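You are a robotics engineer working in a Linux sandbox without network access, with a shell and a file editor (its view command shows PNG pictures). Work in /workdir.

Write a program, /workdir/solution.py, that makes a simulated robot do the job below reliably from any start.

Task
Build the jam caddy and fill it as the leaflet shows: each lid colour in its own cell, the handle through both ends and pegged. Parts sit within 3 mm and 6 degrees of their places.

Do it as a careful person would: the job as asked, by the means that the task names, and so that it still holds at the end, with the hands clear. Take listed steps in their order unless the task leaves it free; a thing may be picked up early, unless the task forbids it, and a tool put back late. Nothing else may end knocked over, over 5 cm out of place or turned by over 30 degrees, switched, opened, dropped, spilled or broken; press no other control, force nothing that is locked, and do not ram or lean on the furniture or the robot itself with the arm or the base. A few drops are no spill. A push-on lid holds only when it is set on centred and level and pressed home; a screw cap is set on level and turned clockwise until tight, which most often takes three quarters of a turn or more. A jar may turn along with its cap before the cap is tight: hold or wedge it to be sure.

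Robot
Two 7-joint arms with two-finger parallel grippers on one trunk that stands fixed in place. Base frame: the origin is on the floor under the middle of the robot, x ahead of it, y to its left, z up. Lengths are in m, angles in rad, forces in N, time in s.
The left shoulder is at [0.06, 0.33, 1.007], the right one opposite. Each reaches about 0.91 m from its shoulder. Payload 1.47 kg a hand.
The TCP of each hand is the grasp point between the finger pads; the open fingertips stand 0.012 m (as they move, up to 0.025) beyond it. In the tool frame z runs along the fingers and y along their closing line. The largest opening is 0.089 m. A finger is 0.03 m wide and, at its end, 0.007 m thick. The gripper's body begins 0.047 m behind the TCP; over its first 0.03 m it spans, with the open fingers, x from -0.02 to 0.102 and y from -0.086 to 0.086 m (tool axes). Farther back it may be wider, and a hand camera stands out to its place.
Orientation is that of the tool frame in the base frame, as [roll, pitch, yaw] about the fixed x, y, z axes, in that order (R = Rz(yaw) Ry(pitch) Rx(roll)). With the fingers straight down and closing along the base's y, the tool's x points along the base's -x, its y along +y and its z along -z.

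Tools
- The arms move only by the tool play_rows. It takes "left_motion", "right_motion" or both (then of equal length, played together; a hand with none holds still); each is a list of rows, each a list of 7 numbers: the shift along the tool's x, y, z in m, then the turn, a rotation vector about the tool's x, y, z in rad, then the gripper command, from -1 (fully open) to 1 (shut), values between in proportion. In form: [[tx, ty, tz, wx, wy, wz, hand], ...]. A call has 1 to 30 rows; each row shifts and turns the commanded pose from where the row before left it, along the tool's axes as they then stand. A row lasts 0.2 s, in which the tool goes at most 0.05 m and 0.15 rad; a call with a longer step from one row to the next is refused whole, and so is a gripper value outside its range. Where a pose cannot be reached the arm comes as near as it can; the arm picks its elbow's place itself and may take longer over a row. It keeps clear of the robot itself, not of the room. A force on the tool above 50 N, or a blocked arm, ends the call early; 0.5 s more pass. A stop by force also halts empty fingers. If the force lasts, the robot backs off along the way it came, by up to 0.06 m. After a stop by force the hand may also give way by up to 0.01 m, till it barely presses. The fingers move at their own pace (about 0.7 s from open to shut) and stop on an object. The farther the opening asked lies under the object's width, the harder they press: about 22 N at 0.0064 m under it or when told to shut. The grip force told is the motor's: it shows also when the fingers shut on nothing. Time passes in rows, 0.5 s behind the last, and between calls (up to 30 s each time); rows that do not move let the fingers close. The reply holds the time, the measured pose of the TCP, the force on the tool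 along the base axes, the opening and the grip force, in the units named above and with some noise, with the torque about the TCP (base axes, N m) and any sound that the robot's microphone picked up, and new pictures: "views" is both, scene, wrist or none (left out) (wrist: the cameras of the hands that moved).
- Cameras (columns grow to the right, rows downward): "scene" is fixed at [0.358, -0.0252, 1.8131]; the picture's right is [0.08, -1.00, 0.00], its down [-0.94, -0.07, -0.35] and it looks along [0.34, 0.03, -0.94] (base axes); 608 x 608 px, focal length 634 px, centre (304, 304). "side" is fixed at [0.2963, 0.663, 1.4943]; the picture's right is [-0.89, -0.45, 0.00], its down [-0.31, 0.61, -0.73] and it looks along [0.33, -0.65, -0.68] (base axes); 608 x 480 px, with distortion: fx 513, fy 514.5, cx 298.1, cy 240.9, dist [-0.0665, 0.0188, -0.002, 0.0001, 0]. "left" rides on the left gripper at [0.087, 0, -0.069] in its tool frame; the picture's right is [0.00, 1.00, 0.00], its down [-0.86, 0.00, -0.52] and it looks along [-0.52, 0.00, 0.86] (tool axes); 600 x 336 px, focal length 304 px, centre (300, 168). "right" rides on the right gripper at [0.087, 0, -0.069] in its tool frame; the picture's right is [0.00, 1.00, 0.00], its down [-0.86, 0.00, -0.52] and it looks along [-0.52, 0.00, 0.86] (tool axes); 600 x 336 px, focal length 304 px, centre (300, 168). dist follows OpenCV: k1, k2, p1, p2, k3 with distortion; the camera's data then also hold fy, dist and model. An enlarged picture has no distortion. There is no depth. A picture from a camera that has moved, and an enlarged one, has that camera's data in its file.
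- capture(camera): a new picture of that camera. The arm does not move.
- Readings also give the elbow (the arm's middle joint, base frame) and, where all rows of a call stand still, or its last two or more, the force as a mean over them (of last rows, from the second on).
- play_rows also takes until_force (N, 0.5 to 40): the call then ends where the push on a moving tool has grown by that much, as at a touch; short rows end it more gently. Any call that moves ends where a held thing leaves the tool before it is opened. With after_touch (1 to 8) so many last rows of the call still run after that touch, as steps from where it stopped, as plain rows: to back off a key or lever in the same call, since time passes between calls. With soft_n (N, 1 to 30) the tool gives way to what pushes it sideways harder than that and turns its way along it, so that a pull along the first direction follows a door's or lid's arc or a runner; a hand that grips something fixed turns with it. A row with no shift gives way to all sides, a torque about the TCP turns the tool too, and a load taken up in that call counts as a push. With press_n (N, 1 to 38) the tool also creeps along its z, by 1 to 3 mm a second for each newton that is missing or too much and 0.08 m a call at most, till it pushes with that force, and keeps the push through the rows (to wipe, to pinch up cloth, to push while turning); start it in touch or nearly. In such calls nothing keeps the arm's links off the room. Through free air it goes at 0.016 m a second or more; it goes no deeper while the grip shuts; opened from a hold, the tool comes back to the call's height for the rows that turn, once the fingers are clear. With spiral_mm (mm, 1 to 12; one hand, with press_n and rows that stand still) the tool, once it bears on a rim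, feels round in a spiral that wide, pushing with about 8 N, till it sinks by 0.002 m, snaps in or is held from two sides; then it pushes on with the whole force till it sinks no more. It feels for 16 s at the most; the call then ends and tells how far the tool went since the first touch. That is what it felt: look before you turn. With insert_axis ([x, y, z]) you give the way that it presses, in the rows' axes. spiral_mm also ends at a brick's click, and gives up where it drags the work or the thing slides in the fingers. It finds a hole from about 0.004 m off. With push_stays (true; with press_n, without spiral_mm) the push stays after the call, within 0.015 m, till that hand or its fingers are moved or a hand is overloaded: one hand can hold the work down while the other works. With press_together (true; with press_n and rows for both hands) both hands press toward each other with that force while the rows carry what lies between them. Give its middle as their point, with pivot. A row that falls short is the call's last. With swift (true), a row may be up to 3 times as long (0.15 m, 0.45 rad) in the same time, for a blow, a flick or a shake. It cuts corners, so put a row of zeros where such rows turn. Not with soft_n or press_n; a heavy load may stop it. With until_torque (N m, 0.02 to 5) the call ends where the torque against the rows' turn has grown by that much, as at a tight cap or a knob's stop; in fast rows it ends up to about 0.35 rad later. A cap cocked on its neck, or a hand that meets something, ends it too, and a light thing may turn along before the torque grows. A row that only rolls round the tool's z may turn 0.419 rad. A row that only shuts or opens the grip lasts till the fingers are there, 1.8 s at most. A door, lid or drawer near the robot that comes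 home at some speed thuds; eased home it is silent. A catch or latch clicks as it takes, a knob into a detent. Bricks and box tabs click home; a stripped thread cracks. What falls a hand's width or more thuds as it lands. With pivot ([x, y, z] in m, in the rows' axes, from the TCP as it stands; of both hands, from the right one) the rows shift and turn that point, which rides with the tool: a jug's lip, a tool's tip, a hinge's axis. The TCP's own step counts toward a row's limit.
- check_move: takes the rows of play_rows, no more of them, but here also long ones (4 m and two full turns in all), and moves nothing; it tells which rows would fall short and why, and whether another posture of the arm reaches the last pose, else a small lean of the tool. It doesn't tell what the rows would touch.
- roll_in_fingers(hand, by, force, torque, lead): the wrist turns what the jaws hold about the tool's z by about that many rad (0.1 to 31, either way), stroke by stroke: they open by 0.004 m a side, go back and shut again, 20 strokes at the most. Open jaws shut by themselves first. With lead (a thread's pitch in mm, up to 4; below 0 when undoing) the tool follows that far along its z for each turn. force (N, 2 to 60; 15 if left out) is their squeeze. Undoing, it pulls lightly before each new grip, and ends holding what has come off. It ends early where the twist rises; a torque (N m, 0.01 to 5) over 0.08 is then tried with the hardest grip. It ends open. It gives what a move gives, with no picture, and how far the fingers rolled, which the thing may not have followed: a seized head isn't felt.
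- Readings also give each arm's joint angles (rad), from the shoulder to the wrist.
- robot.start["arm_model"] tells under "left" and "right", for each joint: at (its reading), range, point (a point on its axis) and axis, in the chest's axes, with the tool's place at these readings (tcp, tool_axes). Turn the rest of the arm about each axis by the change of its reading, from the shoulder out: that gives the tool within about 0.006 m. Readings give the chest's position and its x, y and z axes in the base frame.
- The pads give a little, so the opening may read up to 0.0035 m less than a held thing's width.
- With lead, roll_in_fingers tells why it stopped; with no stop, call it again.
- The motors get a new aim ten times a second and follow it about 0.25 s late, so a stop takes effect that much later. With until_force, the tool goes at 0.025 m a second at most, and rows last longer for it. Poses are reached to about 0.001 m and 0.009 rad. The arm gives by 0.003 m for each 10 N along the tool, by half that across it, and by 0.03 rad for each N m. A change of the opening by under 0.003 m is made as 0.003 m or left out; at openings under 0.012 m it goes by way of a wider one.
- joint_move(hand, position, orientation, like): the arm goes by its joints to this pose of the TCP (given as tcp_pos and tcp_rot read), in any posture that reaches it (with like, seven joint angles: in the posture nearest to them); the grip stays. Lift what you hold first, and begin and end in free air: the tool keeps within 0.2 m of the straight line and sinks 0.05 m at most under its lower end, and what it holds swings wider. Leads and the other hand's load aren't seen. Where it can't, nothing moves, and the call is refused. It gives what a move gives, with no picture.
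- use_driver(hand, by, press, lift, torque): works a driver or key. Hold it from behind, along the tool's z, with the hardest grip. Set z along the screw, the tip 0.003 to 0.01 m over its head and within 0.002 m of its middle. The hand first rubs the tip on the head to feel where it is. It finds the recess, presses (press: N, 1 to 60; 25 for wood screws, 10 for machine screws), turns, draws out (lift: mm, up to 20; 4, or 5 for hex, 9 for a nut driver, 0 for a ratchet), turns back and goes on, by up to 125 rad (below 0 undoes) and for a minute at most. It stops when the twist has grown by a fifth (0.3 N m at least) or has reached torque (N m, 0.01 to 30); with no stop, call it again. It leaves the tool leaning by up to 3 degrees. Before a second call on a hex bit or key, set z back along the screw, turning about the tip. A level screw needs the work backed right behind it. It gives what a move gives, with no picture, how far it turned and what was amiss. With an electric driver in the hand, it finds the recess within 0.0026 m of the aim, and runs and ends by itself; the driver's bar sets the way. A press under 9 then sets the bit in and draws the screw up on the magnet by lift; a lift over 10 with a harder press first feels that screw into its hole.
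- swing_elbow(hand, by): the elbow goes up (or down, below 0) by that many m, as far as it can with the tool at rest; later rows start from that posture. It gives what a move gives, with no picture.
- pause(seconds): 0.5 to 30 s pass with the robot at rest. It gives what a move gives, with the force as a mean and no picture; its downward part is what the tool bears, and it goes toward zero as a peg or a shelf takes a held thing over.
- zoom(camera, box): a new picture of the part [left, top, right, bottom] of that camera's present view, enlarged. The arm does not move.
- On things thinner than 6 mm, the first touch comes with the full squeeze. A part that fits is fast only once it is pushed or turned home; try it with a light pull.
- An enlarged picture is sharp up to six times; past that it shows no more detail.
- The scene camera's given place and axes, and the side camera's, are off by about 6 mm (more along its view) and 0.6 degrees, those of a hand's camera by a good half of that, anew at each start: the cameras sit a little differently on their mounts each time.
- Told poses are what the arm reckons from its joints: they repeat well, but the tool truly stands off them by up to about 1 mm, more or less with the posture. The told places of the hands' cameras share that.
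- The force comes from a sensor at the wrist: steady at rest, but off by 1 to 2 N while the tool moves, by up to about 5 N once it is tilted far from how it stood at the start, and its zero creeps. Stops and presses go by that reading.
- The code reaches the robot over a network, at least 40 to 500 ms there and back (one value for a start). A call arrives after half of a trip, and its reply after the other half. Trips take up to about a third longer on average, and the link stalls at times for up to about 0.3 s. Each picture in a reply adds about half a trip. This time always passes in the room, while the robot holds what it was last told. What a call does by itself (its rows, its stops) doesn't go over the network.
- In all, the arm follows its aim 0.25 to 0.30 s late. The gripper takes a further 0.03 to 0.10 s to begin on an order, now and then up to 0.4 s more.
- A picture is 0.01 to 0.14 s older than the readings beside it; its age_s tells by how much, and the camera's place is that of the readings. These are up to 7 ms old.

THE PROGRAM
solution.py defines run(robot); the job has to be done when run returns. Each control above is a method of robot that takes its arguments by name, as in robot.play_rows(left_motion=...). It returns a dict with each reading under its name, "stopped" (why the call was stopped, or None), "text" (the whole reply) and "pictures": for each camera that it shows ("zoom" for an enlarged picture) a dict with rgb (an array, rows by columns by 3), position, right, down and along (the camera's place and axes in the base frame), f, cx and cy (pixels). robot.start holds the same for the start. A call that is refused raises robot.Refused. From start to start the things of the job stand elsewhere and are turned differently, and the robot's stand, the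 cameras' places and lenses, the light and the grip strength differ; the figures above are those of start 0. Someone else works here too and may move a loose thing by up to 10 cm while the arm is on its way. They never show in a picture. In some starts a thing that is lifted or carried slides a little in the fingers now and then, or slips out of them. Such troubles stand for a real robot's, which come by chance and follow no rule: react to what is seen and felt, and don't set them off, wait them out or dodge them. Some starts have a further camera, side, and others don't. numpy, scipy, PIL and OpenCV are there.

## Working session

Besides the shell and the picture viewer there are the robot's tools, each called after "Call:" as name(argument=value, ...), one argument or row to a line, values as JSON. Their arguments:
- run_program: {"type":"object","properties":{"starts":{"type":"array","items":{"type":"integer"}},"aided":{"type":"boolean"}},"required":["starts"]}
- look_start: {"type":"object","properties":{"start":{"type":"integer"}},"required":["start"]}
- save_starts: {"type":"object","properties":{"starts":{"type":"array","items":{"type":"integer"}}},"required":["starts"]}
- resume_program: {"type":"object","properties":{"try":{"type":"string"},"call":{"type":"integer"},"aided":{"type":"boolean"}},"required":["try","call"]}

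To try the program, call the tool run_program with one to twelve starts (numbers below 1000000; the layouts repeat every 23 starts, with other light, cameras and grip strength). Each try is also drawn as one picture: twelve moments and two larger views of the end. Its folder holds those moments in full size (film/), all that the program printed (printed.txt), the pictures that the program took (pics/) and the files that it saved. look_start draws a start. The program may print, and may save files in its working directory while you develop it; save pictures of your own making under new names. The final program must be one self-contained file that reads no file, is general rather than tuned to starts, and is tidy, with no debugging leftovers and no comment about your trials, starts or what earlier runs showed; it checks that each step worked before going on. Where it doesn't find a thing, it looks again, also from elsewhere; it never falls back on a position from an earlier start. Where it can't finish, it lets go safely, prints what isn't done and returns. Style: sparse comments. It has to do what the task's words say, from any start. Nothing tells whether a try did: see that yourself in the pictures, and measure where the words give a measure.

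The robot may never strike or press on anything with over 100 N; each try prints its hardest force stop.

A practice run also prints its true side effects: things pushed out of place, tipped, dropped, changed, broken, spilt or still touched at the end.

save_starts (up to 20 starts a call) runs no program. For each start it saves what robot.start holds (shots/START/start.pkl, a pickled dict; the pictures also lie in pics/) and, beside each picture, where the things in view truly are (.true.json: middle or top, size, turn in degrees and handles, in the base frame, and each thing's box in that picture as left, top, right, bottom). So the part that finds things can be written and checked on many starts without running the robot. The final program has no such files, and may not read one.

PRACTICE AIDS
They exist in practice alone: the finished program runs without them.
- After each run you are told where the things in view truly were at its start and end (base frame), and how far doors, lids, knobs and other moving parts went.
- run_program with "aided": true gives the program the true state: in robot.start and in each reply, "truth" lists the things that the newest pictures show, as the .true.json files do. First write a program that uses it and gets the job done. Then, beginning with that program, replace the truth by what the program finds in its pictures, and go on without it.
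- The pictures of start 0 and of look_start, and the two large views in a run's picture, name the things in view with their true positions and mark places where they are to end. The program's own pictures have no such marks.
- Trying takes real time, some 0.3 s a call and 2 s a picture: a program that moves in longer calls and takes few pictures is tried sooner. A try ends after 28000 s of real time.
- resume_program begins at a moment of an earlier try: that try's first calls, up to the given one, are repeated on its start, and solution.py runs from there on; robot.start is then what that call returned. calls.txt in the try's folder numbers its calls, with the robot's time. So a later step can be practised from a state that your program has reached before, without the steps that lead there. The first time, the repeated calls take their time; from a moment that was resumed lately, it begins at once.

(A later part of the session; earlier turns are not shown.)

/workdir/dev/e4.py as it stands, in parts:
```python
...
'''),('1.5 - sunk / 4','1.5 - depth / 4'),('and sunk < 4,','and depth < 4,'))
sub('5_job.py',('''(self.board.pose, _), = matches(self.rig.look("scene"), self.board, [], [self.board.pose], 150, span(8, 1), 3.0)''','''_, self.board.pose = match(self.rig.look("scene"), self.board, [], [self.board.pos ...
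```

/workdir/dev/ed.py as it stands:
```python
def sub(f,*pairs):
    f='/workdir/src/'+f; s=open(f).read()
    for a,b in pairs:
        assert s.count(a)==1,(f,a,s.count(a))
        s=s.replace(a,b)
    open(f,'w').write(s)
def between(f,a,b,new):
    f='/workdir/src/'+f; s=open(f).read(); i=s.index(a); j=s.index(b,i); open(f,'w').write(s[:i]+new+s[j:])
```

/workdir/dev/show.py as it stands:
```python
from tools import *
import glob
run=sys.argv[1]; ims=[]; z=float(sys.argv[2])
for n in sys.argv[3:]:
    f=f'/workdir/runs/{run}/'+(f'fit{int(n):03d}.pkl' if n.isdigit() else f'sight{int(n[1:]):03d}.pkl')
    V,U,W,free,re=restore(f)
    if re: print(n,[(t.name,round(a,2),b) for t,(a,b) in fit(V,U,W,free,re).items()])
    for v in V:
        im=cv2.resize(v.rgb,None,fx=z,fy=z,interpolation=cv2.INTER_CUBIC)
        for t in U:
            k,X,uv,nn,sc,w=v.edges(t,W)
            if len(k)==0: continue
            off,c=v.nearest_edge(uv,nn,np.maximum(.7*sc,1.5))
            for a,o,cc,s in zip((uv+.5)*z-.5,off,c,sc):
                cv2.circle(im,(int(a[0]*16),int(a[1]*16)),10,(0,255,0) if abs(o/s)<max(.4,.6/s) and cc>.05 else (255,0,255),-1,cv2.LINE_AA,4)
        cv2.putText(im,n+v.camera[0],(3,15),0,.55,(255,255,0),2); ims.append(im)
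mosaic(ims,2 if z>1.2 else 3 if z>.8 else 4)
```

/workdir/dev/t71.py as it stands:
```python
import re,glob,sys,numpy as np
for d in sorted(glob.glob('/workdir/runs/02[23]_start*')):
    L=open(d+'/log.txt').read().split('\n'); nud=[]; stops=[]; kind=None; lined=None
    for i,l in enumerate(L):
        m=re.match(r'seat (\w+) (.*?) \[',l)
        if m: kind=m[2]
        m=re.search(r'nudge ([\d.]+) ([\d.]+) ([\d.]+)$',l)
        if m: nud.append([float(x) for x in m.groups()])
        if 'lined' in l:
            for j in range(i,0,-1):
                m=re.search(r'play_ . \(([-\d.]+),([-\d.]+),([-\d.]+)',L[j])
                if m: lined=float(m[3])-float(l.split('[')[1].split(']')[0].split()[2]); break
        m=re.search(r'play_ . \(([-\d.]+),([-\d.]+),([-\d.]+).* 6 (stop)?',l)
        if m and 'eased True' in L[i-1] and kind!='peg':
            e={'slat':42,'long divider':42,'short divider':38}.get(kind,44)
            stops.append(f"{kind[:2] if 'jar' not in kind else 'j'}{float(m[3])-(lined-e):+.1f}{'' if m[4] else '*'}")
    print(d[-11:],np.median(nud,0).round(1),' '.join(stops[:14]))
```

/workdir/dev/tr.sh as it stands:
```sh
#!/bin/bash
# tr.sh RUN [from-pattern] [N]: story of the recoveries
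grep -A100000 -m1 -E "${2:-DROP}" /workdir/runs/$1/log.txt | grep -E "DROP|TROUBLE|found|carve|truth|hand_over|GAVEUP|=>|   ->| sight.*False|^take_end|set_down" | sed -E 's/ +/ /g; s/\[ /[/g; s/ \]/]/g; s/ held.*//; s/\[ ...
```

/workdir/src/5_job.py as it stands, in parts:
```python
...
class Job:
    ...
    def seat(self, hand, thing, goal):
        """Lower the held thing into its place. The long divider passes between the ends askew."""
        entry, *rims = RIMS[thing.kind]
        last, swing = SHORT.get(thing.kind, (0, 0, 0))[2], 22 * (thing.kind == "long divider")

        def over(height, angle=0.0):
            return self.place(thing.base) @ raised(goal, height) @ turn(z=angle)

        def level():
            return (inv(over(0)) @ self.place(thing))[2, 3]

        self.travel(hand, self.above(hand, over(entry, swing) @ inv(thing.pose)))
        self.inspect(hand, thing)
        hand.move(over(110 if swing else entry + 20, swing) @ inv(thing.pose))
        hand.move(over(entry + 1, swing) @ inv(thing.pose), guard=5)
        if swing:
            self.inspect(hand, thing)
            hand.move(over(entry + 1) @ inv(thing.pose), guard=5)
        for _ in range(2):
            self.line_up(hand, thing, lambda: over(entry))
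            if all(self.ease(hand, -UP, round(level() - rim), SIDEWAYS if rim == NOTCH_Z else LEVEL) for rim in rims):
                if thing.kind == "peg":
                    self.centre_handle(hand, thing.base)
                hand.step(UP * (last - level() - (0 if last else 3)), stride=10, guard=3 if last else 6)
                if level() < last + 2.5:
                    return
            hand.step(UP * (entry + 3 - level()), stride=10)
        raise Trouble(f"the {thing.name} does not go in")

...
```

```bash
cd /workdir; python - <<'E'
import sys; sys.path.insert(0,'dev')
from ed import *
sub('5_job.py',("if level() < last + 2.5:","if level() < max(last + 2.5, 6):"))
E
sed -n 858,972p runs/023_start28/log.txt | grep -v -E "^ fit|^ sight|^ settle" | cut -c1-150 | head -100
```

```text
    raise Trouble(f"the {thing.name} does not go in")
<run_path>.Trouble: the short divider does not go in

GAVEUP short divider the short divider does not go in
finish  [call 654, 3221s]
clear_hands  [call 654, 3221s]
  #655 play_ l (581.7,-12.8,925.2 h-179.56 t157.7) w5.9 F[0.2 0.2 0.3] sp158 j7 0.9 ey239 10  
  #656 play_ l (627.5,189.9,925.9 h-179.56 t157.7) w5.9 F[0.2 0.4 0.1] sp209 j7 0.4 ey297   
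  #657 play_ r (528.2,-226.5,973.2 h63.60 t157.7) w88.8 F[-0.42  0.5   0.56] sp268 j7 1.9 ey-332   
  #658 play_ r (528.2,-226.5,973.2 h63.60 t157.7) w88.8 F[-0.41  0.5   0.54] sp268 j7 1.9 ey-332 10  
  #659 play_ r (408.1,-154.0,912.4 h-103.40 t179.0) w88.8 F[-0.3  0.4  0.4] sp296 j7 -0.9 ey-329   
  #660 play_ r (399.8,-149.3,908.0 h-90.10 t179.6) w88.8 F[-0.3  0.4  0.5] sp307 j7 -1.1 ey-333   
  #661 joint r (400.0,-149.9,850.3 h-90.10 t179.9) w88.8 F[-0.5  0.5  0.3] sp327 j7 -1.1 ey-318   
  #662 play_ r (400.1,-149.9,850.7 h-90.10 t179.8) w88.8 F[-0.35  0.52  0.6 ] sp328 j7 -1.1 ey-318   
set_down left [call 662, 3281s]
  #663 play_ l (565.2,-150.2,924.4 h177.45 t157.5) w5.9 F[ 0.2  0.6 -0.1] sp80 j7 1.3 ey247   
  #664 swing l (565.3,-150.2,924.5 h177.56 t157.5) w5.9 F[-0.2  0.1  0. ] sp80 j7 1.3 ey247   
TROUBLE the left hand does not get where it is sent
release left [call 664, 3312s]
  #665 play_ l (565.3,-150.2,924.5 h177.56 t157.5) w13.9 F[-0.07  0.21  0.09] sp80 j7 1.3 ey247   thud
  #666 play_ l (564.9,-149.9,974.8 h177.56 t157.5) w13.9 F[-0.1  0.1  0.1] sp68 j7 1.3 ey242   
  #667 play_ l (564.8,-150.0,974.7 h177.16 t157.5) w88.4 F[-0.1   0.17  0.3 ] sp68 j7 1.3 ey242   
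clear_hands  [call 667, 3322s]
  #668 play_ r (400.1,-149.9,850.7 h-90.10 t179.8) w88.8 F[-0.31  0.49  0.57] sp328 j7 -1.1 ey-318   
  #669 play_ r (400.1,-149.9,850.7 h-90.10 t179.8) w88.8 F[-0.3   0.5   0.56] sp328 j7 -1.1 ey-318   
  #670 play_ l (564.8,-150.0,974.6 h177.16 t157.5) w88.4 F[-0.04  0.14  0.29] sp68 j7 1.3 ey242   
  #671 play_ l (564.8,-149.9,974.6 h177.16 t157.5) w88.4 F[-0.04  0.12  0.3 ] sp68 j7 1.3 ey242 10  
  #672 swing l (565.5,-150.2,974.8 h177.18 t157.6) w88.4 F[0.3 0.  0.1] sp67 j7 1.0 ey195   
  #673 play_ l (400.8,150.6,908.6 h89.93 t179.5) w88.4 F[ 0.   0.2 -0.1] sp304 j7 -1.2 ey309   
  #674 joint l (400.1,150.2,850.0 h89.99 t179.9) w88.4 F[-0.2  0.3 -0.1] sp328 j7 -1.1 ey319   
  #675 play_ l (400.2,150.2,850.5 h89.99 t179.8) w88.4 F[-0.06  0.33  0.06] sp328 j7 -1.1 ey319   
set_in purple jar [call 675, 3349s]
choose purple jar [call 675, 3349s]
   -> right 45.0 (648.9,-248.8,799.0 h177.11 t170.0) held [  -7.93   -0.     67.79 -122.05  122.05  -10.68]
  #676 play_ l (520.7,85.4,963.2 h-82.48 t162.5) w88.4 F[-0.3  0.4  0. ] sp224 j7 1.9 ey306   
  #677 play_ l (533.4,78.5,968.6 h-62.08 t160.7) w88.4 F[-0.1  0.   0.3] sp227 j7 2.4 ey305   
  #678 play_ r (649.1,-249.0,893.2 h177.40 t170.2) w88.8 F[-0.5  0.3  0.5] sp157 j7 0.1 ey-285   
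  #680 play_ r (649.0,-248.8,893.4 h177.23 t170.2) w60.7 F[-0.27  0.24  0.66] sp157 j7 0.1 ey-285   
  #681 play_ r (649.5,-248.4,833.3 h177.23 t170.2) w60.7 F[-0.4  0.   1.2] sp167 j7 0.1 ey-278   
  #683 play_ r (649.0,-247.6,798.8 h177.23 t170.2) w60.7 F[-0.4  0.2  0.5] sp170 j7 0.1 ey-275 6  
  #684 play_ r (648.9,-247.8,798.8 h177.25 t170.1) w45.2 F[-0.35  0.25  0.54] sp171 j7 0.1 ey-275   
  #685 play_ r (649.3,-247.8,823.8 h177.23 t170.1) w45.2 F[-0.3  0.6 -1. ] sp168 j7 0.1 ey-278 12  
  #686 play_ r (649.3,-248.5,873.7 h177.23 t170.2) w45.2 F[-0.2  0.1 -0.8] sp161 j7 0.1 ey-284   
hand_over right purple jar [call 686, 3421s]
  #687 play_ l (533.9,79.5,980.1 h-62.16 t160.7) w88.4 F[0.1 0.2 0.5] sp223 j7 2.4 ey307 10  
  #688 joint l (399.8,150.1,980.6 h89.87 t179.9) w88.4 F[0.  0.5 0.1] sp270 j7 -1.0 ey357   
  #689 joint l (400.6,149.8,849.7 h89.99 t179.9) w88.4 F[-0.3  0.6  0.1] sp327 j7 -1.1 ey321   
  #690 play_ r (620.8,-65.1,965.3 h89.88 t134.0) w45.2 F[ 0.1  0.1 -0.5] sp143 j7 1.3 ey-284   
  #691 play_ l (400.4,149.7,849.7 h89.99 t179.9) w61.7 F[-0.07  0.12  0.01] sp327 j7 -1.1 ey322   
  #692 play_ l (620.3,47.5,1006.1 h89.82 t134.1) w61.7 F[-0.4  0.5  0.4] sp130 j7 -1.8 ey284   
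  #696 play_ l (621.2,11.9,976.3 h89.43 t135.5) w61.7 F[ 0.5  0.  -0.3] sp127 j7 -1.8 ey270   
  #697 play_ l (620.7,-19.6,943.8 h89.36 t135.6) w61.7 F[-0.4  0.1  0.4] sp125 j7 -1.8 ey257 4  
  #698 play_ l (620.9,-19.1,943.9 h89.34 t135.6) w45.5 F[-0.39  0.18  0.05] sp125 j7 -1.8 ey257   
  #699 play_ r (621.0,-65.2,965.4 h89.94 t134.0) w56.8 F[-0.2   0.17  0.38] sp143 j7 1.3 ey-284   
  #700 play_ r (621.0,-129.9,1028.8 h89.94 t134.0) w56.8 F[-0.2  0.3  0.7] sp129 j7 1.3 ey-306   
  #701 play_ r (414.3,-148.1,916.8 h-101.51 t176.9) w56.8 F[-0.5  0.2  0.7] sp282 j7 -0.8 ey-326   
  #702 play_ r (400.4,-149.9,909.2 h-89.76 t179.9) w56.8 F[-0.3  0.3  0.2] sp306 j7 -1.1 ey-335   
  #703 joint r (400.3,-149.9,850.2 h-89.76 t179.9) w56.8 F[-0.8  0.4  0.4] sp327 j7 -1.1 ey-319   
  #704 play_ r (400.4,-149.9,850.2 h-89.76 t179.9) w88.8 F[-0.45  0.32  0.5 ] sp327 j7 -1.1 ey-319   
hand_over left purple jar [call 704, 3570s]
  #705 play_ l (620.7,-13.9,941.6 h89.85 t139.2) w45.5 F[0.2 0.3 0.1] sp122 j7 -1.7 ey254   
  #706 play_ r (400.4,-149.9,850.2 h-89.76 t179.9) w60.7 F[-0.46  0.27  0.49] sp327 j7 -1.1 ey-319   
  #707 play_ r (605.8,-128.8,1026.1 h101.56 t141.9) w60.7 F[-0.3 -0.2  0.7] sp103 j7 1.3 ey-298   
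  #708 play_ r (620.5,-126.9,1034.8 h89.53 t138.9) w60.7 F[-0.3  0.4  0.6] sp123 j7 1.4 ey-301   
  #712 play_ r (621.3,-95.3,999.9 h89.53 t141.7) w60.7 F[-0.1  0.2  0.5] sp127 j7 1.4 ey-288   
  #713 play_ r (620.9,-67.5,964.3 h89.65 t141.7) w60.7 F[-0.1  0.   0.9] sp133 j7 1.4 ey-278 4  
  #714 play_ r (620.9,-68.0,964.1 h89.72 t141.7) w45.5 F[-0.69  0.02  0.9 ] sp133 j7 1.4 ey-278   
  #715 play_ l (620.8,-14.0,942.0 h90.04 t139.2) w57.8 F[-0.13  0.18 -0.14] sp123 j7 -1.7 ey254   
  #716 play_ l (620.3,45.4,1009.8 h90.04 t139.2) w57.8 F[-0.1  0.2  0.1] sp120 j7 -1.7 ey281   
  #717 play_ l (400.5,150.1,908.5 h89.99 t179.9) w57.8 F[-0.3  0.4  0.1] sp306 j7 -1.1 ey340   
  #718 joint l (400.7,149.7,850.0 h89.99 t179.8) w57.8 F[-0.2  0.6 -0.1] sp326 j7 -1.1 ey320   
  #719 play_ l (400.6,149.9,850.1 h89.99 t179.9) w88.8 F[-0.25  0.54 -0.02] sp326 j7 -1.1 ey321   
hand_over right purple jar [call 719, 3639s]
  #720 play_ r (621.5,-67.4,965.4 h89.68 t139.2) w45.5 F[-0.1  0.   0.3] sp137 j7 1.4 ey-281   
  #721 play_ l (400.6,149.9,850.1 h89.99 t179.9) w61.7 F[-0.22  0.51 -0.08] sp326 j7 -1.1 ey321   
  #722 play_ l (620.2,46.1,1010.4 h89.84 t138.8) w61.7 F[-0.2  0.2  0.2] sp121 j7 -1.7 ey278   
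  #726 play_ l (620.8,13.5,980.5 h90.01 t140.2) w61.7 F[0.1 0.2 0.2] sp120 j7 -1.7 ey264   
  #727 play_ l (621.4,-15.7,945.7 h90.12 t140.2) w61.7 F[-0.1  0.3  0.3] sp120 j7 -1.7 ey251 4  
  #728 play_ l (621.5,-15.2,945.9 h90.12 t140.2) w45.2 F[-0.18  0.39  0.27] sp120 j7 -1.7 ey251   
  #729 play_ r (621.6,-67.7,966.0 h89.68 t139.2) w58.1 F[-0.21 -0.06  0.15] sp137 j7 1.4 ey-281   
  #730 play_ r (621.2,-126.9,1033.2 h89.57 t139.2) w58.1 F[0.  0.1 0.3] sp123 j7 1.4 ey-302   
  #731 play_ r (407.2,-148.5,911.6 h-96.17 t178.5) w58.1 F[-0.5  0.4  0.2] sp295 j7 -1.0 ey-329   
  #732 play_ r (399.8,-148.7,908.3 h-90.27 t179.6) w58.1 F[-0.3 -0.1  0.7] sp307 j7 -1.1 ey-333   
  #733 joint r (400.0,-149.9,850.2 h-89.99 t179.9) w58.1 F[-0.4  0.1  0.5] sp328 j7 -1.1 ey-318   
  #734 play_ r (400.1,-150.1,850.3 h-89.99 t179.9) w88.8 F[-0.38  0.22  0.6 ] sp328 j7 -1.1 ey-318   
hand_over left purple jar [call 734, 3740s]
  #735 play_ l (620.6,-14.9,941.9 h90.12 t138.9) w45.2 F[-0.3  0.5  0. ] sp123 j7 -1.7 ey252   
  #736 play_ r (400.1,-150.1,850.3 h-89.99 t179.9) w60.7 F[-0.36  0.26  0.5 ] sp328 j7 -1.1 ey-318   
  #737 play_ r (606.1,-127.9,1025.6 h102.04 t141.8) w60.7 F[-0.2 -0.4  0.3] sp102 j7 1.3 ey-298   
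  #738 play_ r (620.8,-125.8,1034.2 h89.99 t139.0) w60.7 F[-0.2  0.   0.6] sp121 j7 1.4 ey-301   
  #742 play_ r (620.6,-95.3,997.3 h90.08 t140.8) w60.7 F[-0.1  0.1  0.6] sp130 j7 1.4 ey-290   
  #743 play_ r (620.2,-66.3,963.0 h90.08 t140.8) w60.7 F[0.  0.1 0.8] sp137 j7 1.4 ey-279 4  
  #744 play_ r (620.6,-66.8,963.0 h90.01 t140.8) w45.2 F[0.02 0.01 0.74] sp137 j7 1.4 ey-279   
  #745 play_ l (620.7,-14.8,941.9 h90.12 t138.9) w57.8 F[-0.26  0.32 -0.25] sp123 j7 -1.7 ey252   
  #746 play_ l (620.4,44.7,1009.2 h90.12 t138.9) w57.8 F[-0.4  0.3  0. ] sp121 j7 -1.7 ey280   
  #747 play_ l (400.2,150.0,907.7 h89.99 t179.7) w57.8 F[0.1 0.7 0.1] sp308 j7 -1.1 ey337   
  #748 joint l (400.6,150.4,850.5 h89.99 t179.9) w57.8 F[-0.3  0.6  0.3] sp327 j7 -1.1 ey320   
  #749 play_ l (399.6,149.5,850.3 h89.99 t179.9) w88.4 F[-0.17  0.55  0.12] sp327 j7 -1.1 ey320   
set_down right [call 749, 3838s]
  #750 play_ r (654.3,-251.2,947.1 h87.15 t141.3) w45.2 F[-0.3 -0.1  0.6] sp118 j7 1.2 ey-325   
```

```bash
cd /workdir; for r in 013 014 016 020 021 022; do for d in runs/${r}_start*; do [ -f $d/log.txt ] && grep -h "TROUBLE.*slipped" $d/log.txt | sed -E "s/TROUBLE the (.*) has slipped.*/\1/; s/.* jar/jar/" | tr '\n' ',' | sed "s|^|${d#runs/}:|; s/$/ /"; done; done; echo; for d in runs/023_start* runs/018_start* runs/017_start*; do grep -B1 "TROUBLE.*slipped" $d/log.txt | grep -A1 "left the tool" | grep TROUBLE | sed -E "s/TROUBLE the (.*) has slipped.*/\1/; s/.* jar/jar/" | tr '\n' ',' | sed "s|^|${d#runs/}:|; s/$/ /"; done
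```

```text
016_start0:jar, 020_start55:jar, 020_start56:jar, 020_start58:jar,jar,jar, 020_start71:short divider,peg, 021_start78:peg, 022_start82:long divider,long divider, 022_start84:short divider, 022_start97:jar, 
023_start23:jar, 023_start28:short divider,handle, 023_start31:peg,peg,peg,peg, 023_start32:peg,peg,peg,peg,peg,peg, 023_start34:short divider, 018_start25:short divider, 018_start27:jar, 017_start12:jar, 
```

```bash
cd /workdir; dev/tr.sh 023_start31 "DROP peg" 70
```

```text
DROP peg (655.4,40.0,884.1 h35.81 t0.1)
TROUBLE the peg has slipped from the fingers
 truth [([0.603, 0.029, 0.844], -22.0, 0, [0.824, 0.864]), ([0.631, 0.063, 0.751], -34.0, 180, [0.731, 0.771])]
 carve234 peg scene 102px -> True middle [631. 64. 751.] h179 t179
 found peg (631.3,63.8,771.1 h179.35 t179.4)
 -> left 6.0 (631.4,64.0,789.8 h59.35 t179.4)
 sight235 peg r30 False 0.00 0.00 (631.3,63.8,771.1 h179.35 t179.4) moved 0.0
 sight235 peg r130 False 0.00 0.00 (631.3,63.8,771.1 h179.35 t179.4) moved 0.0
TROUBLE the peg is not to be seen
 truth [([0.603, 0.029, 0.844], -22.0, 0, [0.824, 0.864]), ([0.631, 0.063, 0.751], -34.0, 180, [0.731, 0.771])]
 carve243 peg scene 102px -> True middle [631. 64. 751.] h-131 t178
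 found peg (631.4,64.5,771.1 h-130.53 t178.3)
 -> left 6.0 (631.6,65.0,789.9 h64.46 t178.3)
 sight244 peg r30 False 0.76 0.06 (631.4,64.5,771.1 h-130.53 t178.3) moved 0.0
 sight244 peg r130 False 0.76 0.06 (631.4,64.5,771.1 h-130.53 t178.3) moved 0.0
TROUBLE the peg is not to be seen
 truth [([0.603, 0.029, 0.844], -22.0, 0, [0.824, 0.864]), ([0.631, 0.063, 0.751], -34.0, 180, [0.731, 0.771])]
 carve252 peg scene 103px -> True middle [631. 64. 751.] h-174 t179
 found peg (630.9,63.2,771.1 h-174.38 t178.6)
 -> left 6.0 (630.3,67.2,789.5 h95.61 t169.3)
 -> left 6.0 (630.4,67.5,789.2 h95.61 t169.3)
set_down left 
TROUBLE the peg is not the right way up
 truth [([0.603, 0.028, 0.844], -22.0, 0, [0.824, 0.864]), ([0.703, 0.124, 0.751], -44.0, 180, [0.731, 0.771])]
 carve264 peg scene 119px -> True middle [703. 124. 751.] h-161 t179
 found peg (702.6,123.8,771.1 h-161.17 t178.9)
 -> left 6.0 (702.6,123.5,789.9 h-176.17 t178.9)
set_down left 
TROUBLE the peg is not the right way up
 truth [([0.603, 0.028, 0.844], -22.0, 0, [0.824, 0.864]), ([0.701, 0.123, 0.751], -140.0, 180, [0.731, 0.771])]
 carve274 peg scene 118px -> True middle [701. 124. 751.] h178 t179
 found peg (700.8,123.5,771.1 h177.54 t179.4)
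 -> left 6.0 (700.8,123.3,789.8 h177.54 t179.4)
set_down left 
TROUBLE the peg is not the right way up
GAVEUP peg the peg is not the right way up
 => peg (-0.4,100.6,-5.8 h0.00 t0.5) misfit 1.5
 truth [([0.603, 0.028, 0.844], -22.0, 0, [0.824, 0.864]), ([0.701, 0.124, 0.751], 130.0, 180, [0.731, 0.771])]
 carve289 peg scene 113px -> True middle [701. 125. 751.] h-179 t180
 found peg (701.4,124.4,771.0 h-179.00 t179.5)
 -> left 6.0 (701.4,124.3,789.8 h-179.00 t179.5)
TROUBLE the peg has slipped from the fingers
 truth [([0.603, 0.028, 0.844], -22.0, 0, [0.824, 0.864]), ([0.701, 0.124, 0.751], 137.0, 180, [0.731, 0.771])]
 carve299 peg scene 114px -> True middle [701. 125. 751.] h178 t179
 found peg (701.3,124.9,771.1 h177.87 t178.9)
 -> left 6.0 (701.5,124.6,789.9 h177.87 t178.9)
TROUBLE the peg has slipped from the fingers
 truth [([0.603, 0.028, 0.844], -22.0, 0, [0.824, 0.864]), ([0.701, 0.126, 0.751], 133.0, 180, [0.731, 0.771])]
 carve309 peg scene 120px -> True middle [701. 126. 751.] h-61 t179
 found peg (701.1,125.8,771.1 h-60.51 t178.7)
 -> left 6.0 (701.1,125.4,789.9 h179.49 t178.7)
 -> left 6.0 (701.2,126.0,789.9 h179.52 t179.1)
TROUBLE the peg has slipped from the fingers
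 truth [([0.603, 0.028, 0.844], -22.0, 0, [0.824, 0.864]), ([0.701, 0.126, 0.751], 134.0, 180, [0.731, 0.771])]
 carve321 peg scene 120px -> True middle [701. 126. 751.] h-180 t179
 found peg (701.2,125.7,771.1 h-179.98 t178.7)
 -> left 6.0 (701.3,125.3,789.9 h-179.98 t178.7)
TROUBLE the peg has slipped from the fingers
 truth [([0.603, 0.028, 0.844], -22.0, 0, [0.824, 0.864]), ([0.701, 0.126, 0.751], 135.0, 180, [0.731, 0.771])]
 carve331 peg scene 117px -> True middle [701. 126. 751.] h-130 t179
 found peg (701.3,125.9,771.1 h-129.91 t179.2)
 -> left 6.0 (701.5,125.8,789.8 h-174.91 t179.2)
 -> left 6.0 (701.6,126.2,789.7 h-174.90 t179.1)
 -> left 6.0 (701.7,126.0,789.7 h-174.90 t179.0)
set_down left 
TROUBLE the peg is not the right way up
 truth [([0.603, 0.028, 0.844], -22.0, 0, [0.824, 0.864]), ([0.701, 0.123, 0.751], 43.0, 180, [0.731, 0.771])]
 carve345 peg scene 123px -> True middle [701. 124. 751.] h175 t179
 found peg (700.9,123.1,771.1 h175.19 t178.8)
 -> left 6.0 (701.0,122.7,789.9 h175.19 t178.8)
```

```bash
cd /workdir; grep -n "slipped" runs/023_start31/log.txt | head -3; n=$(grep -n "TROUBLE the peg has slipped" runs/023_start31/log.txt | sed -n 2p | cut -d: -f1); sed -n "$((n-11)),$((n))p" runs/023_start31/log.txt | cut -c1-170; echo; dev/tr.sh 023_start32 "DROP peg" 45 | cut -c1-140
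```

```text
267:TROUBLE the short divider has slipped from the fingers
574:TROUBLE the yellow jar has slipped from the fingers
853:TROUBLE the peg has slipped from the fingers
   -> left 6.0 (701.4,124.3,789.8 h-179.00 t179.5) held [ -0.    -0.    18.76  -0.     0.   -90.  ]
  #924 play_ r (580.2,-302.6,978.4 h90.02 t157.1) w88.9 F[-0.9 -0.8 -1. ] sp160 j7 1.3 ey-328   
  #925 play_ r (587.0,-308.1,980.4 h83.59 t156.4) w88.9 F[-0.9 -0.8 -1.3] sp166 j7 1.3 ey-329   
  #926 play_ l (701.1,123.4,864.2 h-179.03 t179.4) w88.9 F[-0.1 -0.3  0.4] sp40 j7 0.3 ey235   
 sight290 peg r30 True 0.93 0.80 (701.3,124.5,771.1 h-178.99 t179.7) moved 0.2
  #928 play_ l (701.0,123.1,865.0 h-179.08 t179.5) w21.6 F[-0.35 -0.38  0.62] sp41 j7 0.3 ey235   
  #929 play_ l (701.6,123.7,826.1 h-179.08 t179.5) w21.6 F[-0.3 -0.5  0.5] sp46 j7 0.3 ey233   
 sight291 peg r0 True 0.96 0.84 (701.3,124.6,771.0 h-178.99 t179.7) moved 0.2
  #931 play_ l (701.9,123.5,790.3 h-179.08 t179.5) w21.6 F[-0.4 -0.2  0.8] sp49 j7 0.3 ey231 6  
  #932 play_ l (702.7,123.5,793.4 h-179.08 t179.5) w3.1 F[-0.44  0.06  3.16] sp49 j7 0.3 ey231   
  #933 play_ l (702.4,123.5,805.5 h-179.08 t179.5) w0.0 F[-0.3 -0.4  0.8] sp47 j7 0.3 ey232 12 stopped in row 3 (left hand): the held thing left the tool; the commanded p
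TROUBLE the peg has slipped from the fingers

DROP peg (619.7,57.9,884.4 h46.48 t0.6)
TROUBLE the peg has slipped from the fingers
 truth [([0.565, 0.062, 0.751], -121.0, 180, [0.731, 0.771]), ([0.676, 0.093, 0.752], -93.0, 0, [0.732, 0.772])]
 carve291 peg scene 117px -> True middle [565. 63. 751.] h178 t178
 found peg (565.3,63.3,771.2 h177.87 t177.8)
 -> left 6.0 (565.5,64.0,789.9 h177.87 t177.8)
set_down left 
TROUBLE the peg is not the right way up
 truth [([0.695, 0.137, 0.763], 149.0, 180, [0.743, 0.783]), ([0.676, 0.093, 0.752], -93.0, 0, [0.732, 0.772])]
 carve301 peg scene 126px -> True middle [695. 137. 764.] h177 t179
 found peg (695.2,137.4,783.9 h176.68 t179.5)
 -> left 6.0 (695.3,137.5,802.6 h176.68 t179.5)
 -> left 6.0 (695.6,137.6,802.2 h176.69 t179.5)
 -> left 6.0 (696.9,137.4,802.2 h176.70 t179.2)
TROUBLE the peg has slipped from the fingers
 truth [([0.697, 0.134, 0.763], 161.0, 180, [0.743, 0.783]), ([0.676, 0.093, 0.752], -93.0, 0, [0.732, 0.772])]
 carve315 peg scene 126px -> True middle [697. 134. 764.] h-89 t180
 found peg (696.6,134.2,783.9 h-89.04 t179.8)
 -> left 6.0 (696.6,134.1,802.7 h-179.04 t179.8)
TROUBLE the peg has slipped from the fingers
 truth [([0.697, 0.135, 0.763], 167.0, 180, [0.743, 0.783]), ([0.676, 0.093, 0.752], -93.0, 0, [0.732, 0.772])]
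 carve325 peg scene 114px -> True middle [697. 135. 764.] h-24 t179
 found peg (696.7,135.0,783.8 h-23.92 t179.3)
 -> left 6.0 (696.7,135.3,802.6 h-173.92 t179.3)
 -> left 6.0 (697.1,135.2,802.6 h-173.91 t179.3)
TROUBLE the peg has slipped from the fingers
 truth [([0.696, 0.135, 0.763], 171.0, 180, [0.743, 0.783]), ([0.676, 0.093, 0.752], -93.0, 0, [0.732, 0.772])]
 carve337 peg scene 120px -> True middle [697. 135. 764.] h171 t179
 found peg (696.5,135.3,784.3 h170.65 t179.5)
 -> left 6.0 (696.6,135.5,803.0 h-174.34 t179.5)
 -> left 13.599799783348757 (697.0,135.2,769.9 h-129.03 t180.0)
set_down left 
 truth [([0.696, 0.138, 0.763], 27.0, 180, [0.743, 0.783]), ([0.676, 0.093, 0.752], -93.0, 0, [0.732, 0.772])]
 carve348 peg scene 127px -> True middle [696. 138. 764.] h-109 t180
 found peg (695.9,138.1,784.0 h-108.85 t179.9)
 -> left 6.0 (695.9,138.1,802.8 h176.15 t179.9)
TROUBLE the peg has slipped from the fingers
GAVEUP peg the peg has slipped from the fingers
 -> left 14.0 (667.3,110.7,786.7 h116.82 t160.0)
 => peg (0.4,-101.8,-5.5 h-0.00 t0.3) misfit 0.6
 truth [([0.696, 0.139, 0.763], 30.0, 180, [0.743, 0.783]), ([0.625, -0.161, 0.844], -42.0, 0, [0.824, 0.864])]
 carve371 peg scene 123px -> True middle [696. 139. 764.] h175 t180
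 found peg (695.8,139.4,784.2 h175.07 t179.8)
 -> left 6.0 (695.8,139.5,803.0 h175.07 t179.8)
 -> left 6.0 (696.4,139.9,802.8 h175.09 t179.7)
```

```bash
cd /workdir; sed -n 100,267p src/1_geometry.py
```

```text
        self.radius = norm(self.corners - self.middle, axis=1).max()
        core = self.middle + np.random.default_rng(0).uniform(-0.45, 0.45, (300, 3)) * np.ptp(self.corners, axis=0)
        self.core = core[self.distance(core) < 0][:150]
        rows = []
        for h in hulls:
            for i, j in ((i, j) for i, near in enumerate(h.neighbors) for j in near if j > i):
                n1, n2 = h.equations[i, :3], h.equations[j, :3]
                if n1 @ n2 < 0.9999:
                    a, b = h.points[np.intersect1d(h.simplices[i], h.simplices[j])]
                    length = norm(b - a)
                    count = max(1, int(length / step))
                    for t in (np.arange(count) + 0.5) / count:
                        rows.append([*(a + t * (b - a)), *((b - a) / length), *n1, *n2,
                                     n1 @ n2 < 0.6, min(1.0, length / step)])
        rows = np.array(rows)
        P, N1, N2 = rows[:, :3], rows[:, 6:9], rows[:, 9:12]
        self.skin = np.vstack([P, self.corners])
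        buried = (self.distance(P + 0.4 * N1 - 0.1 * N2) < 0) | (self.distance(P + 0.4 * N2 - 0.1 * N1) < 0)
        rows = [rows[~buried]]
        for centre, radius, up in rings:
            c, s = np.cos(np.arange(20) * np.pi / 10), np.sin(np.arange(20) * np.pi / 10)
            rows.append(np.c_[centre + radius * np.c_[c, s, 0 * c], -s, c, 0 * c,
                              np.tile([0, 0, up, 0, 0, up, 1, 1.5], (20, 1))])
        rows = np.vstack(rows)
        self.points, self.tangents, self.n1, self.n2 = (rows[:, k:k + 3] for k in (0, 3, 6, 9))
        self.sharp, self.weight = rows[:, 12] > 0, rows[:, 13]

    def distance(self, points):
        """A lower bound of each point's distance; below 0 inside."""
        return np.min([(points @ p[:, :3].T + p[:, 3]).max(1) for p in self.planes], axis=0)

    def hides(self, points, eye, margin):
        hidden = np.zeros(len(points), bool)
        rays = eye - points
        length2 = (rays ** 2).sum(1)
        for planes, (centre, radius) in zip(self.planes, self.balls):
            if (planes[:, :3] @ eye + planes[:, 3]).max() < 8:
                continue
            t = np.clip(((centre - points) * rays).sum(1) / length2, 0, 1)
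            k = np.flatnonzero((norm(points + t[:, None] * rays - centre, axis=1) < radius + 4) & ~hidden)
            if len(k):
                a = points[k] @ planes[:, :3].T + planes[:, 3] - margin
                b = rays[k] @ planes[:, :3].T
                t = -a / np.where(np.abs(b) < 1e-9, 1e-9, b)
                hidden[k] = np.where(b < 0, t, 0).max(1).clip(0) < np.where(b >= 0, t, 1).min(1).clip(None, 1)
        return hidden


def gap(shape_a, pose_a, shape_b, pose_b):
    """Clearance between two placed shapes, up to 30."""
    best = 30.0
    for a, b, T in ((shape_a, shape_b, inv(pose_b) @ pose_a), (shape_b, shape_a, inv(pose_a) @ pose_b)):
        if norm(apply(T, a.middle) - b.middle) > a.radius + b.radius + best:
            break
        P = apply(T, a.skin)
        P = P[((P > b.corners.min(0) - best) & (P < b.corners.max(0) + best)).all(1)]
        if len(P):
            best = min(best, b.distance(P).min())
    return best


def apart(shape, A, B):
    return norm(apply(A, shape.corners) - apply(B, shape.corners), axis=1).max()


# The caddy's axes: x across it (away from the robot), y along it, z up from its underside.
BOARD_Z = 731.0
FLOOR, WALL, PEAK = 8.0, 46.0, 127.8
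GABLE_IN, GABLE_OUT = 85.4, 93.3
SLAT_X, NOTCH_Y, CELL_X, CELL_Y = 59.15, 27.85, 30.8, 55.65
NOTCH_Z, HOLE_Z, PEG_Y = 17.0, 108.7, 102.0
PLANK_H, JAR_H, PEG_SHAFT, PEG_H = 34.0, 58.0, 22.0, 40.0
BOTH = (1, -1)


def frame_solids():
    solids = [box(-70.4, 70.4, -GABLE_OUT, GABLE_OUT, 0, FLOOR)]
    for s in BOTH:
        inner, outer, rib = s * GABLE_IN, s * GABLE_OUT, s * 80.5
        solids += [box(-70.2, 70.2, inner, outer, FLOOR, WALL),
                   prism([(-52.3, WALL), (52.3, WALL), (22, 99.9), (-22, 99.9)], inner, outer),
                   prism([(-22, 117.5), (22, 117.5), (15, PEAK), (-15, PEAK)], inner, outer)]
        for t in BOTH:
            solids += [box(t * 63.3, t * 70.2, rib, inner, FLOOR, WALL),
                       box(t * 6.5, t * 55.0, rib, inner, FLOOR, WALL),
                       box(t * 8.6, t * 22, inner, outer, 99.9, 117.5)]
    return solids


def rails(inner, half_length):
    return Shape([box(s * inner, s * (inner + 6.8), -half_length, half_length, 0, 12) for s in BOTH])


SHAPES = {
    "board": Shape([box(-260, 260, -470, 470, -9, 0)], step=40),
    "frame": Shape(frame_solids()),
    "slat": Shape([np.vstack([box(-3.4, 3.4, -83.7, 83.7, 1, 33), box(-2.4, 2.4, -84.7, 84.7, 1, 33),
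                              box(-2.4, 2.4, -83.7, 83.7, 0, PLANK_H)])]),
    "long divider": Shape([box(-5.9, 5.9, -84.7, 84.7, 0, 16.7), box(-5.9, 5.9, -24.2, 24.2, 16.7, PLANK_H)]
                          + [box(-5.9, 5.9, s * 31.5, s * 84.7, 16.7, PLANK_H) for s in BOTH]),
    "short divider": Shape([box(-2.9, 2.9, -54.5, 54.5, 17.3, PLANK_H)]
                           + [box(-2.9, 2.9, s * 6.6, s * 54.5, 0, 17.3) for s in BOTH]),
    "jar": Shape([lathe((21, 0), (23, 2), (23, 43), (21, 45)), lathe((23, 45), (23, 57.3), (22.3, JAR_H))]),
    "handle": Shape([np.vstack([box(-8, 8, -116.7, 116.7, 2.1, 13.9), box(-5.9, 5.9, -116.7, 116.7, 0, 16),
                                box(-5.7, 5.7, -119, 119, 3.5, 12.5), box(-4.5, 4.5, -119, 119, 2.3, 13.7)])],
                    rings=[((0, s * PEG_Y, z), 3.3, up) for s in BOTH for z, up in ((16, 1), (0, -1))]),
    "peg": Shape([lathe((2, 0), (3, 2), (3, PEG_SHAFT), sides=16),
                  lathe((6.8, PEG_SHAFT), (6.8, PEG_H - 1.3), (5.5, PEG_H), sides=24)], step=1.0),
}
ROUND = ("jar", "peg")
# What bears a round thing's colour: the lid, the head.
MARKS = {"jar": Shape(SHAPES["jar"].solids[1:]), "peg": Shape(SHAPES["peg"].solids[1:])}
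HOLDERS = {
    "slat": rails(4.4, 50), "long divider": rails(6.9, 50), "short divider": rails(3.9, 40),
    "handle": Shape([box(-15, 15, s * 66, s * 77, -10, 0) for s in BOTH]),
    "peg": Shape([lathe((10.5, -1), (10.5, 20))]),
}
# The standing leaflet and the wall on the right, in the board's axes.
SURROUNDINGS = Shape([prism([(75, 0), (220, 275), (230, 0)], -215, 215), box(-500, 300, -560, -520, 0, 700)], step=40)

# ---------------------------------------------------------------- the hand

OPEN = 89.0
POINT_DOWN = turn(y=180)
HAND_CAMERA = shift(87, 0, -69) @ turn(y=-31.21) @ turn(z=90)


def tip_reach(opening):
    """How far the fingertips stand beyond the TCP."""
    return np.sqrt(58 ** 2 - (opening / 2 - 7) ** 2) - 33.1


@lru_cache(maxsize=None)
def hand_shape(opening):
    y, z = opening / 2, tip_reach(opening)
    corner_y, corner_z = np.interp(opening, (0, 46, OPEN), (55, 73, 87)), np.interp(opening, (0, OPEN), (-36, -62))
    solids = [np.vstack([box(-21, 21, -48, 48, -47, -48), box(-29, 29, -50, 50, -90, -91),
                         box(-38, 38, -44, 44, -145, -146)]),
              lathe((46, -146), (50, -290), sides=8),
              box(-56, -28, -17, 17, -120, -79),
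              prism([(95, -63), (111, -86), (88, -98), (74, -75)], -14, 14),
              prism([(33, -126), (33, -112), (80, -82), (87, -92)], -6, 6)]
    for s in BOTH:
        knuckle = box(-1, 1, s * (y + 3), s * (y + 18), z - 52, z - 37)
        solids += [box(-15.5, 15.5, s * y, s * (y + 6.5), z - 38, z),
                   box(-8.5, 8.5, s * (y + 5), s * (y + 12.5), z - 40, z - 7),
                   np.vstack([knuckle * (13, 1, 1), box(-13, 13, s * 12, s * 28, -60, -55)]),
                   np.vstack([knuckle * (8, 1, 1),
                              box(-8, 8, s * (corner_y - 10), s * corner_y, corner_z - 8, corner_z + 3),
                              box(-8, 8, s * 44, s * 50, corner_z - 25, corner_z - 20)])]
    return Shape(solids, step=4.0)


def hand_at(opening):
    return hand_shape(int(round(np.clip(opening, 0, OPEN))))


class Thing:
    """pose is in the axes of parent (the robot if None, a hand's name, another thing); goal in those of base."""

    def __init__(self, kind, pose, colour=None, shape=None, parent=None):
        self.kind, self.pose, self.colour, self.parent = kind, pose, colour, parent
        self.shape = shape or SHAPES[kind]
        self.name = f"{colour} jar" if kind == "jar" else kind
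        self.base = self.goal = self.home = None
        self.misses = 0
```

```bash
cd /workdir; dev/tr.sh 023_start26 "DROP peg" 30 | cut -c1-140; echo; dev/tr.sh 023_start33 "DROP peg" 40 | cut -c1-140
```

```text
DROP peg (616.4,110.2,884.5 h33.29 t0.0)
TROUBLE the peg has slipped from the fingers
 truth [([0.655, 0.087, 0.738], 134.0, 90, [0.729, 0.747]), ([0.676, 0.134, 0.752], -92.0, 0, [0.732, 0.772])]
 carve196 peg scene 27px -> False middle [616. 110. 904.] h33 t0
 truth [([0.655, 0.087, 0.738], 134.0, 90, [0.729, 0.747]), ([0.676, 0.134, 0.752], -92.0, 0, [0.732, 0.772])]
 carve202 peg left 243px -> True middle [654. 87. 738.] h33 t87
 found peg (668.9,100.1,736.6 h32.56 t86.8)
 -> left 31.70633402115345 (654.2,94.9,760.1 h87.62 t160.0)
 sight203 peg r30 False 0.86 0.00 (668.9,100.1,736.6 h32.56 t86.8) moved 0.0
 sight203 peg r130 False 0.86 0.00 (668.9,100.1,736.6 h32.56 t86.8) moved 0.0
TROUBLE the peg is not to be seen
 truth [([0.655, 0.087, 0.738], 134.0, 90, [0.729, 0.747]), ([0.676, 0.134, 0.752], -92.0, 0, [0.732, 0.772])]
 carve211 peg scene 25px -> False middle [654. 87. 738.] h33 t87
 truth [([0.655, 0.087, 0.738], 134.0, 90, [0.729, 0.747]), ([0.676, 0.134, 0.752], -92.0, 0, [0.732, 0.772])]
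 carve217 peg left 247px -> True middle [654. 86. 738.] h32 t85
 found peg (668.8,100.0,735.9 h32.15 t85.3)
 -> left 31.89096112277741 (654.0,94.8,760.0 h87.53 t160.0)
 sight218 peg r30 False 0.82 0.00 (668.8,100.0,735.9 h32.15 t85.3) moved 0.0
 sight218 peg r130 False 0.82 0.00 (668.8,100.0,735.9 h32.15 t85.3) moved 0.0
TROUBLE the peg is not to be seen
 truth [([0.655, 0.087, 0.738], 134.0, 90, [0.729, 0.747]), ([0.676, 0.134, 0.752], -92.0, 0, [0.732, 0.772])]
 carve226 peg scene 21px -> False middle [654. 86. 738.] h32 t85
 truth [([0.655, 0.087, 0.738], 134.0, 90, [0.729, 0.747]), ([0.676, 0.134, 0.752], -92.0, 0, [0.732, 0.772])]
 carve232 peg left 252px -> True middle [654. 87. 738.] h33 t88
 found peg (668.9,100.3,737.0 h32.60 t87.9)
 -> left 6.4124351414341945 (666.2,105.2,760.9 h-122.31 t140.0)
set_down left 
 truth [([0.68, 0.378, 0.738], 175.0, 90, [0.728, 0.748]), ([0.676, 0.134, 0.752], -89.0, 0, [0.732, 0.772])]
 carve241 peg scene 274px -> True middle [680. 378. 738.] h-91 t89
 found peg (681.3,398.0,737.5 h-91.06 t89.4)

DROP peg (613.6,-126.6,885.0 h69.52 t0.1)
TROUBLE the peg has slipped from the fingers
 truth [([0.61, 0.053, 0.844], -41.0, 0, [0.824, 0.864]), ([0.826, -0.18, 0.738], -113.0, 90, [0.728, 0.748])]
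 carve210 peg scene 202px -> True middle [826. -179. 738.] h149 t92
 found peg (844.2,-186.9,738.8 h148.89 t91.5)
 -> right 16.205208331308658 (808.9,-173.6,760.7 h172.26 t160.0)
set_down right 
 truth [([0.61, 0.053, 0.844], -41.0, 0, [0.824, 0.864]), ([0.695, -0.241, 0.738], 2.0, 90, [0.728, 0.748])]
 carve219 peg scene 198px -> True middle [695. -240. 739.] h50 t92
 found peg (694.2,-220.3,739.4 h50.11 t92.5)
 -> right 6.0 (695.4,-224.2,761.0 h92.10 t176.3)
hand_over right peg 
TROUBLE the peg has slipped from the fingers
 truth [([0.61, 0.053, 0.844], -41.0, 0, [0.824, 0.864]), ([0.488, -0.158, 0.729], 164.0, 90, [0.72, 0.738])]
 carve232 peg scene 235px -> True middle [488. -158. 731.] h-22 t92
 found peg (481.9,-177.0,731.2 h-22.00 t91.6)
 -> right 6.0 (483.0,-173.5,752.9 h-106.32 t178.4)
hand_over right peg 
TROUBLE the peg does not pass to the other hand
hand_over right peg 
TROUBLE the peg does not pass to the other hand
hand_over right peg 
TROUBLE the peg does not pass to the other hand
hand_over right peg 
TROUBLE the peg does not pass to the other hand
 hand = self.hand_over(hand, thing, *meeting)
 File "solution.py", line 1532, in hand_over
GAVEUP peg the peg does not pass to the other hand
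TROUBLE the peg has slipped from the fingers
 => peg (-0.7,102.0,-6.0 h0.00 t0.2) misfit 0.7
 truth [([0.61, 0.053, 0.844], -41.0, 0, [0.824, 0.864]), ([0.653, 0.0, 0.804], 139.0, 90, [0.794, 0.814])]
 carve262 peg scene 218px -> True middle [653. -0. 805.] h45 t89
 found peg (666.4,14.8,804.4 h45.09 t89.3)
 -> right 6.0 (667.3,4.3,824.4 h-131.03 t156.5)
hand_over right peg 
 => peg (-0.4,-100.9,-6.0 h0.00 t0.5) misfit 1.1
 => peg (-0.4,-100.9,-6.0 h0.00 t0.5) misfit 1.1
```

```bash
cd /workdir; grep -E "sight.* peg.*False|GAVEUP" runs/023_start26/log.txt | cut -c1-110 | awk 'NR%2==1' | head; cd dev; python show.py 023_start26 1.0 s203 $(grep -E "sight.* peg r30 False" ../runs/023_start26/log.txt | tail -3 | sed -E 's/ sight([0-9]+).*/s\1/')
```

```text
 sight203 peg r30 False 0.86 0.00 (668.9,100.1,736.6 h32.56 t86.8) moved 0.0
 sight218 peg r30 False 0.82 0.00 (668.8,100.0,735.9 h32.15 t85.3) moved 0.0
 sight282 peg r30 False 0.76 0.00 (589.2,-125.5,737.8 h-50.08 t90.1) moved 0.0
 sight291 peg r30 False 0.84 0.00 (589.1,-125.5,737.9 h129.83 t90.1) moved 0.0
 sight300 peg r30 False 0.76 0.00 (589.1,-125.3,738.8 h-57.24 t91.5) moved 0.0
 sight309 peg r30 False 0.71 0.00 (589.0,-125.4,739.0 h-45.85 t91.8) moved 0.0
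 sight318 peg r30 False 0.68 0.00 (589.0,-125.4,739.0 h121.50 t91.8) moved 0.0
GAVEUP peg the peg is not to be seen
 sight332 peg r130 False 0.60 0.00 (588.9,-125.4,739.2 h-31.49 t92.1) moved 0.0
 sight341 peg r130 False 0.89 0.00 (589.0,-125.5,738.2 h-45.11 t90.7) moved 0.0
```

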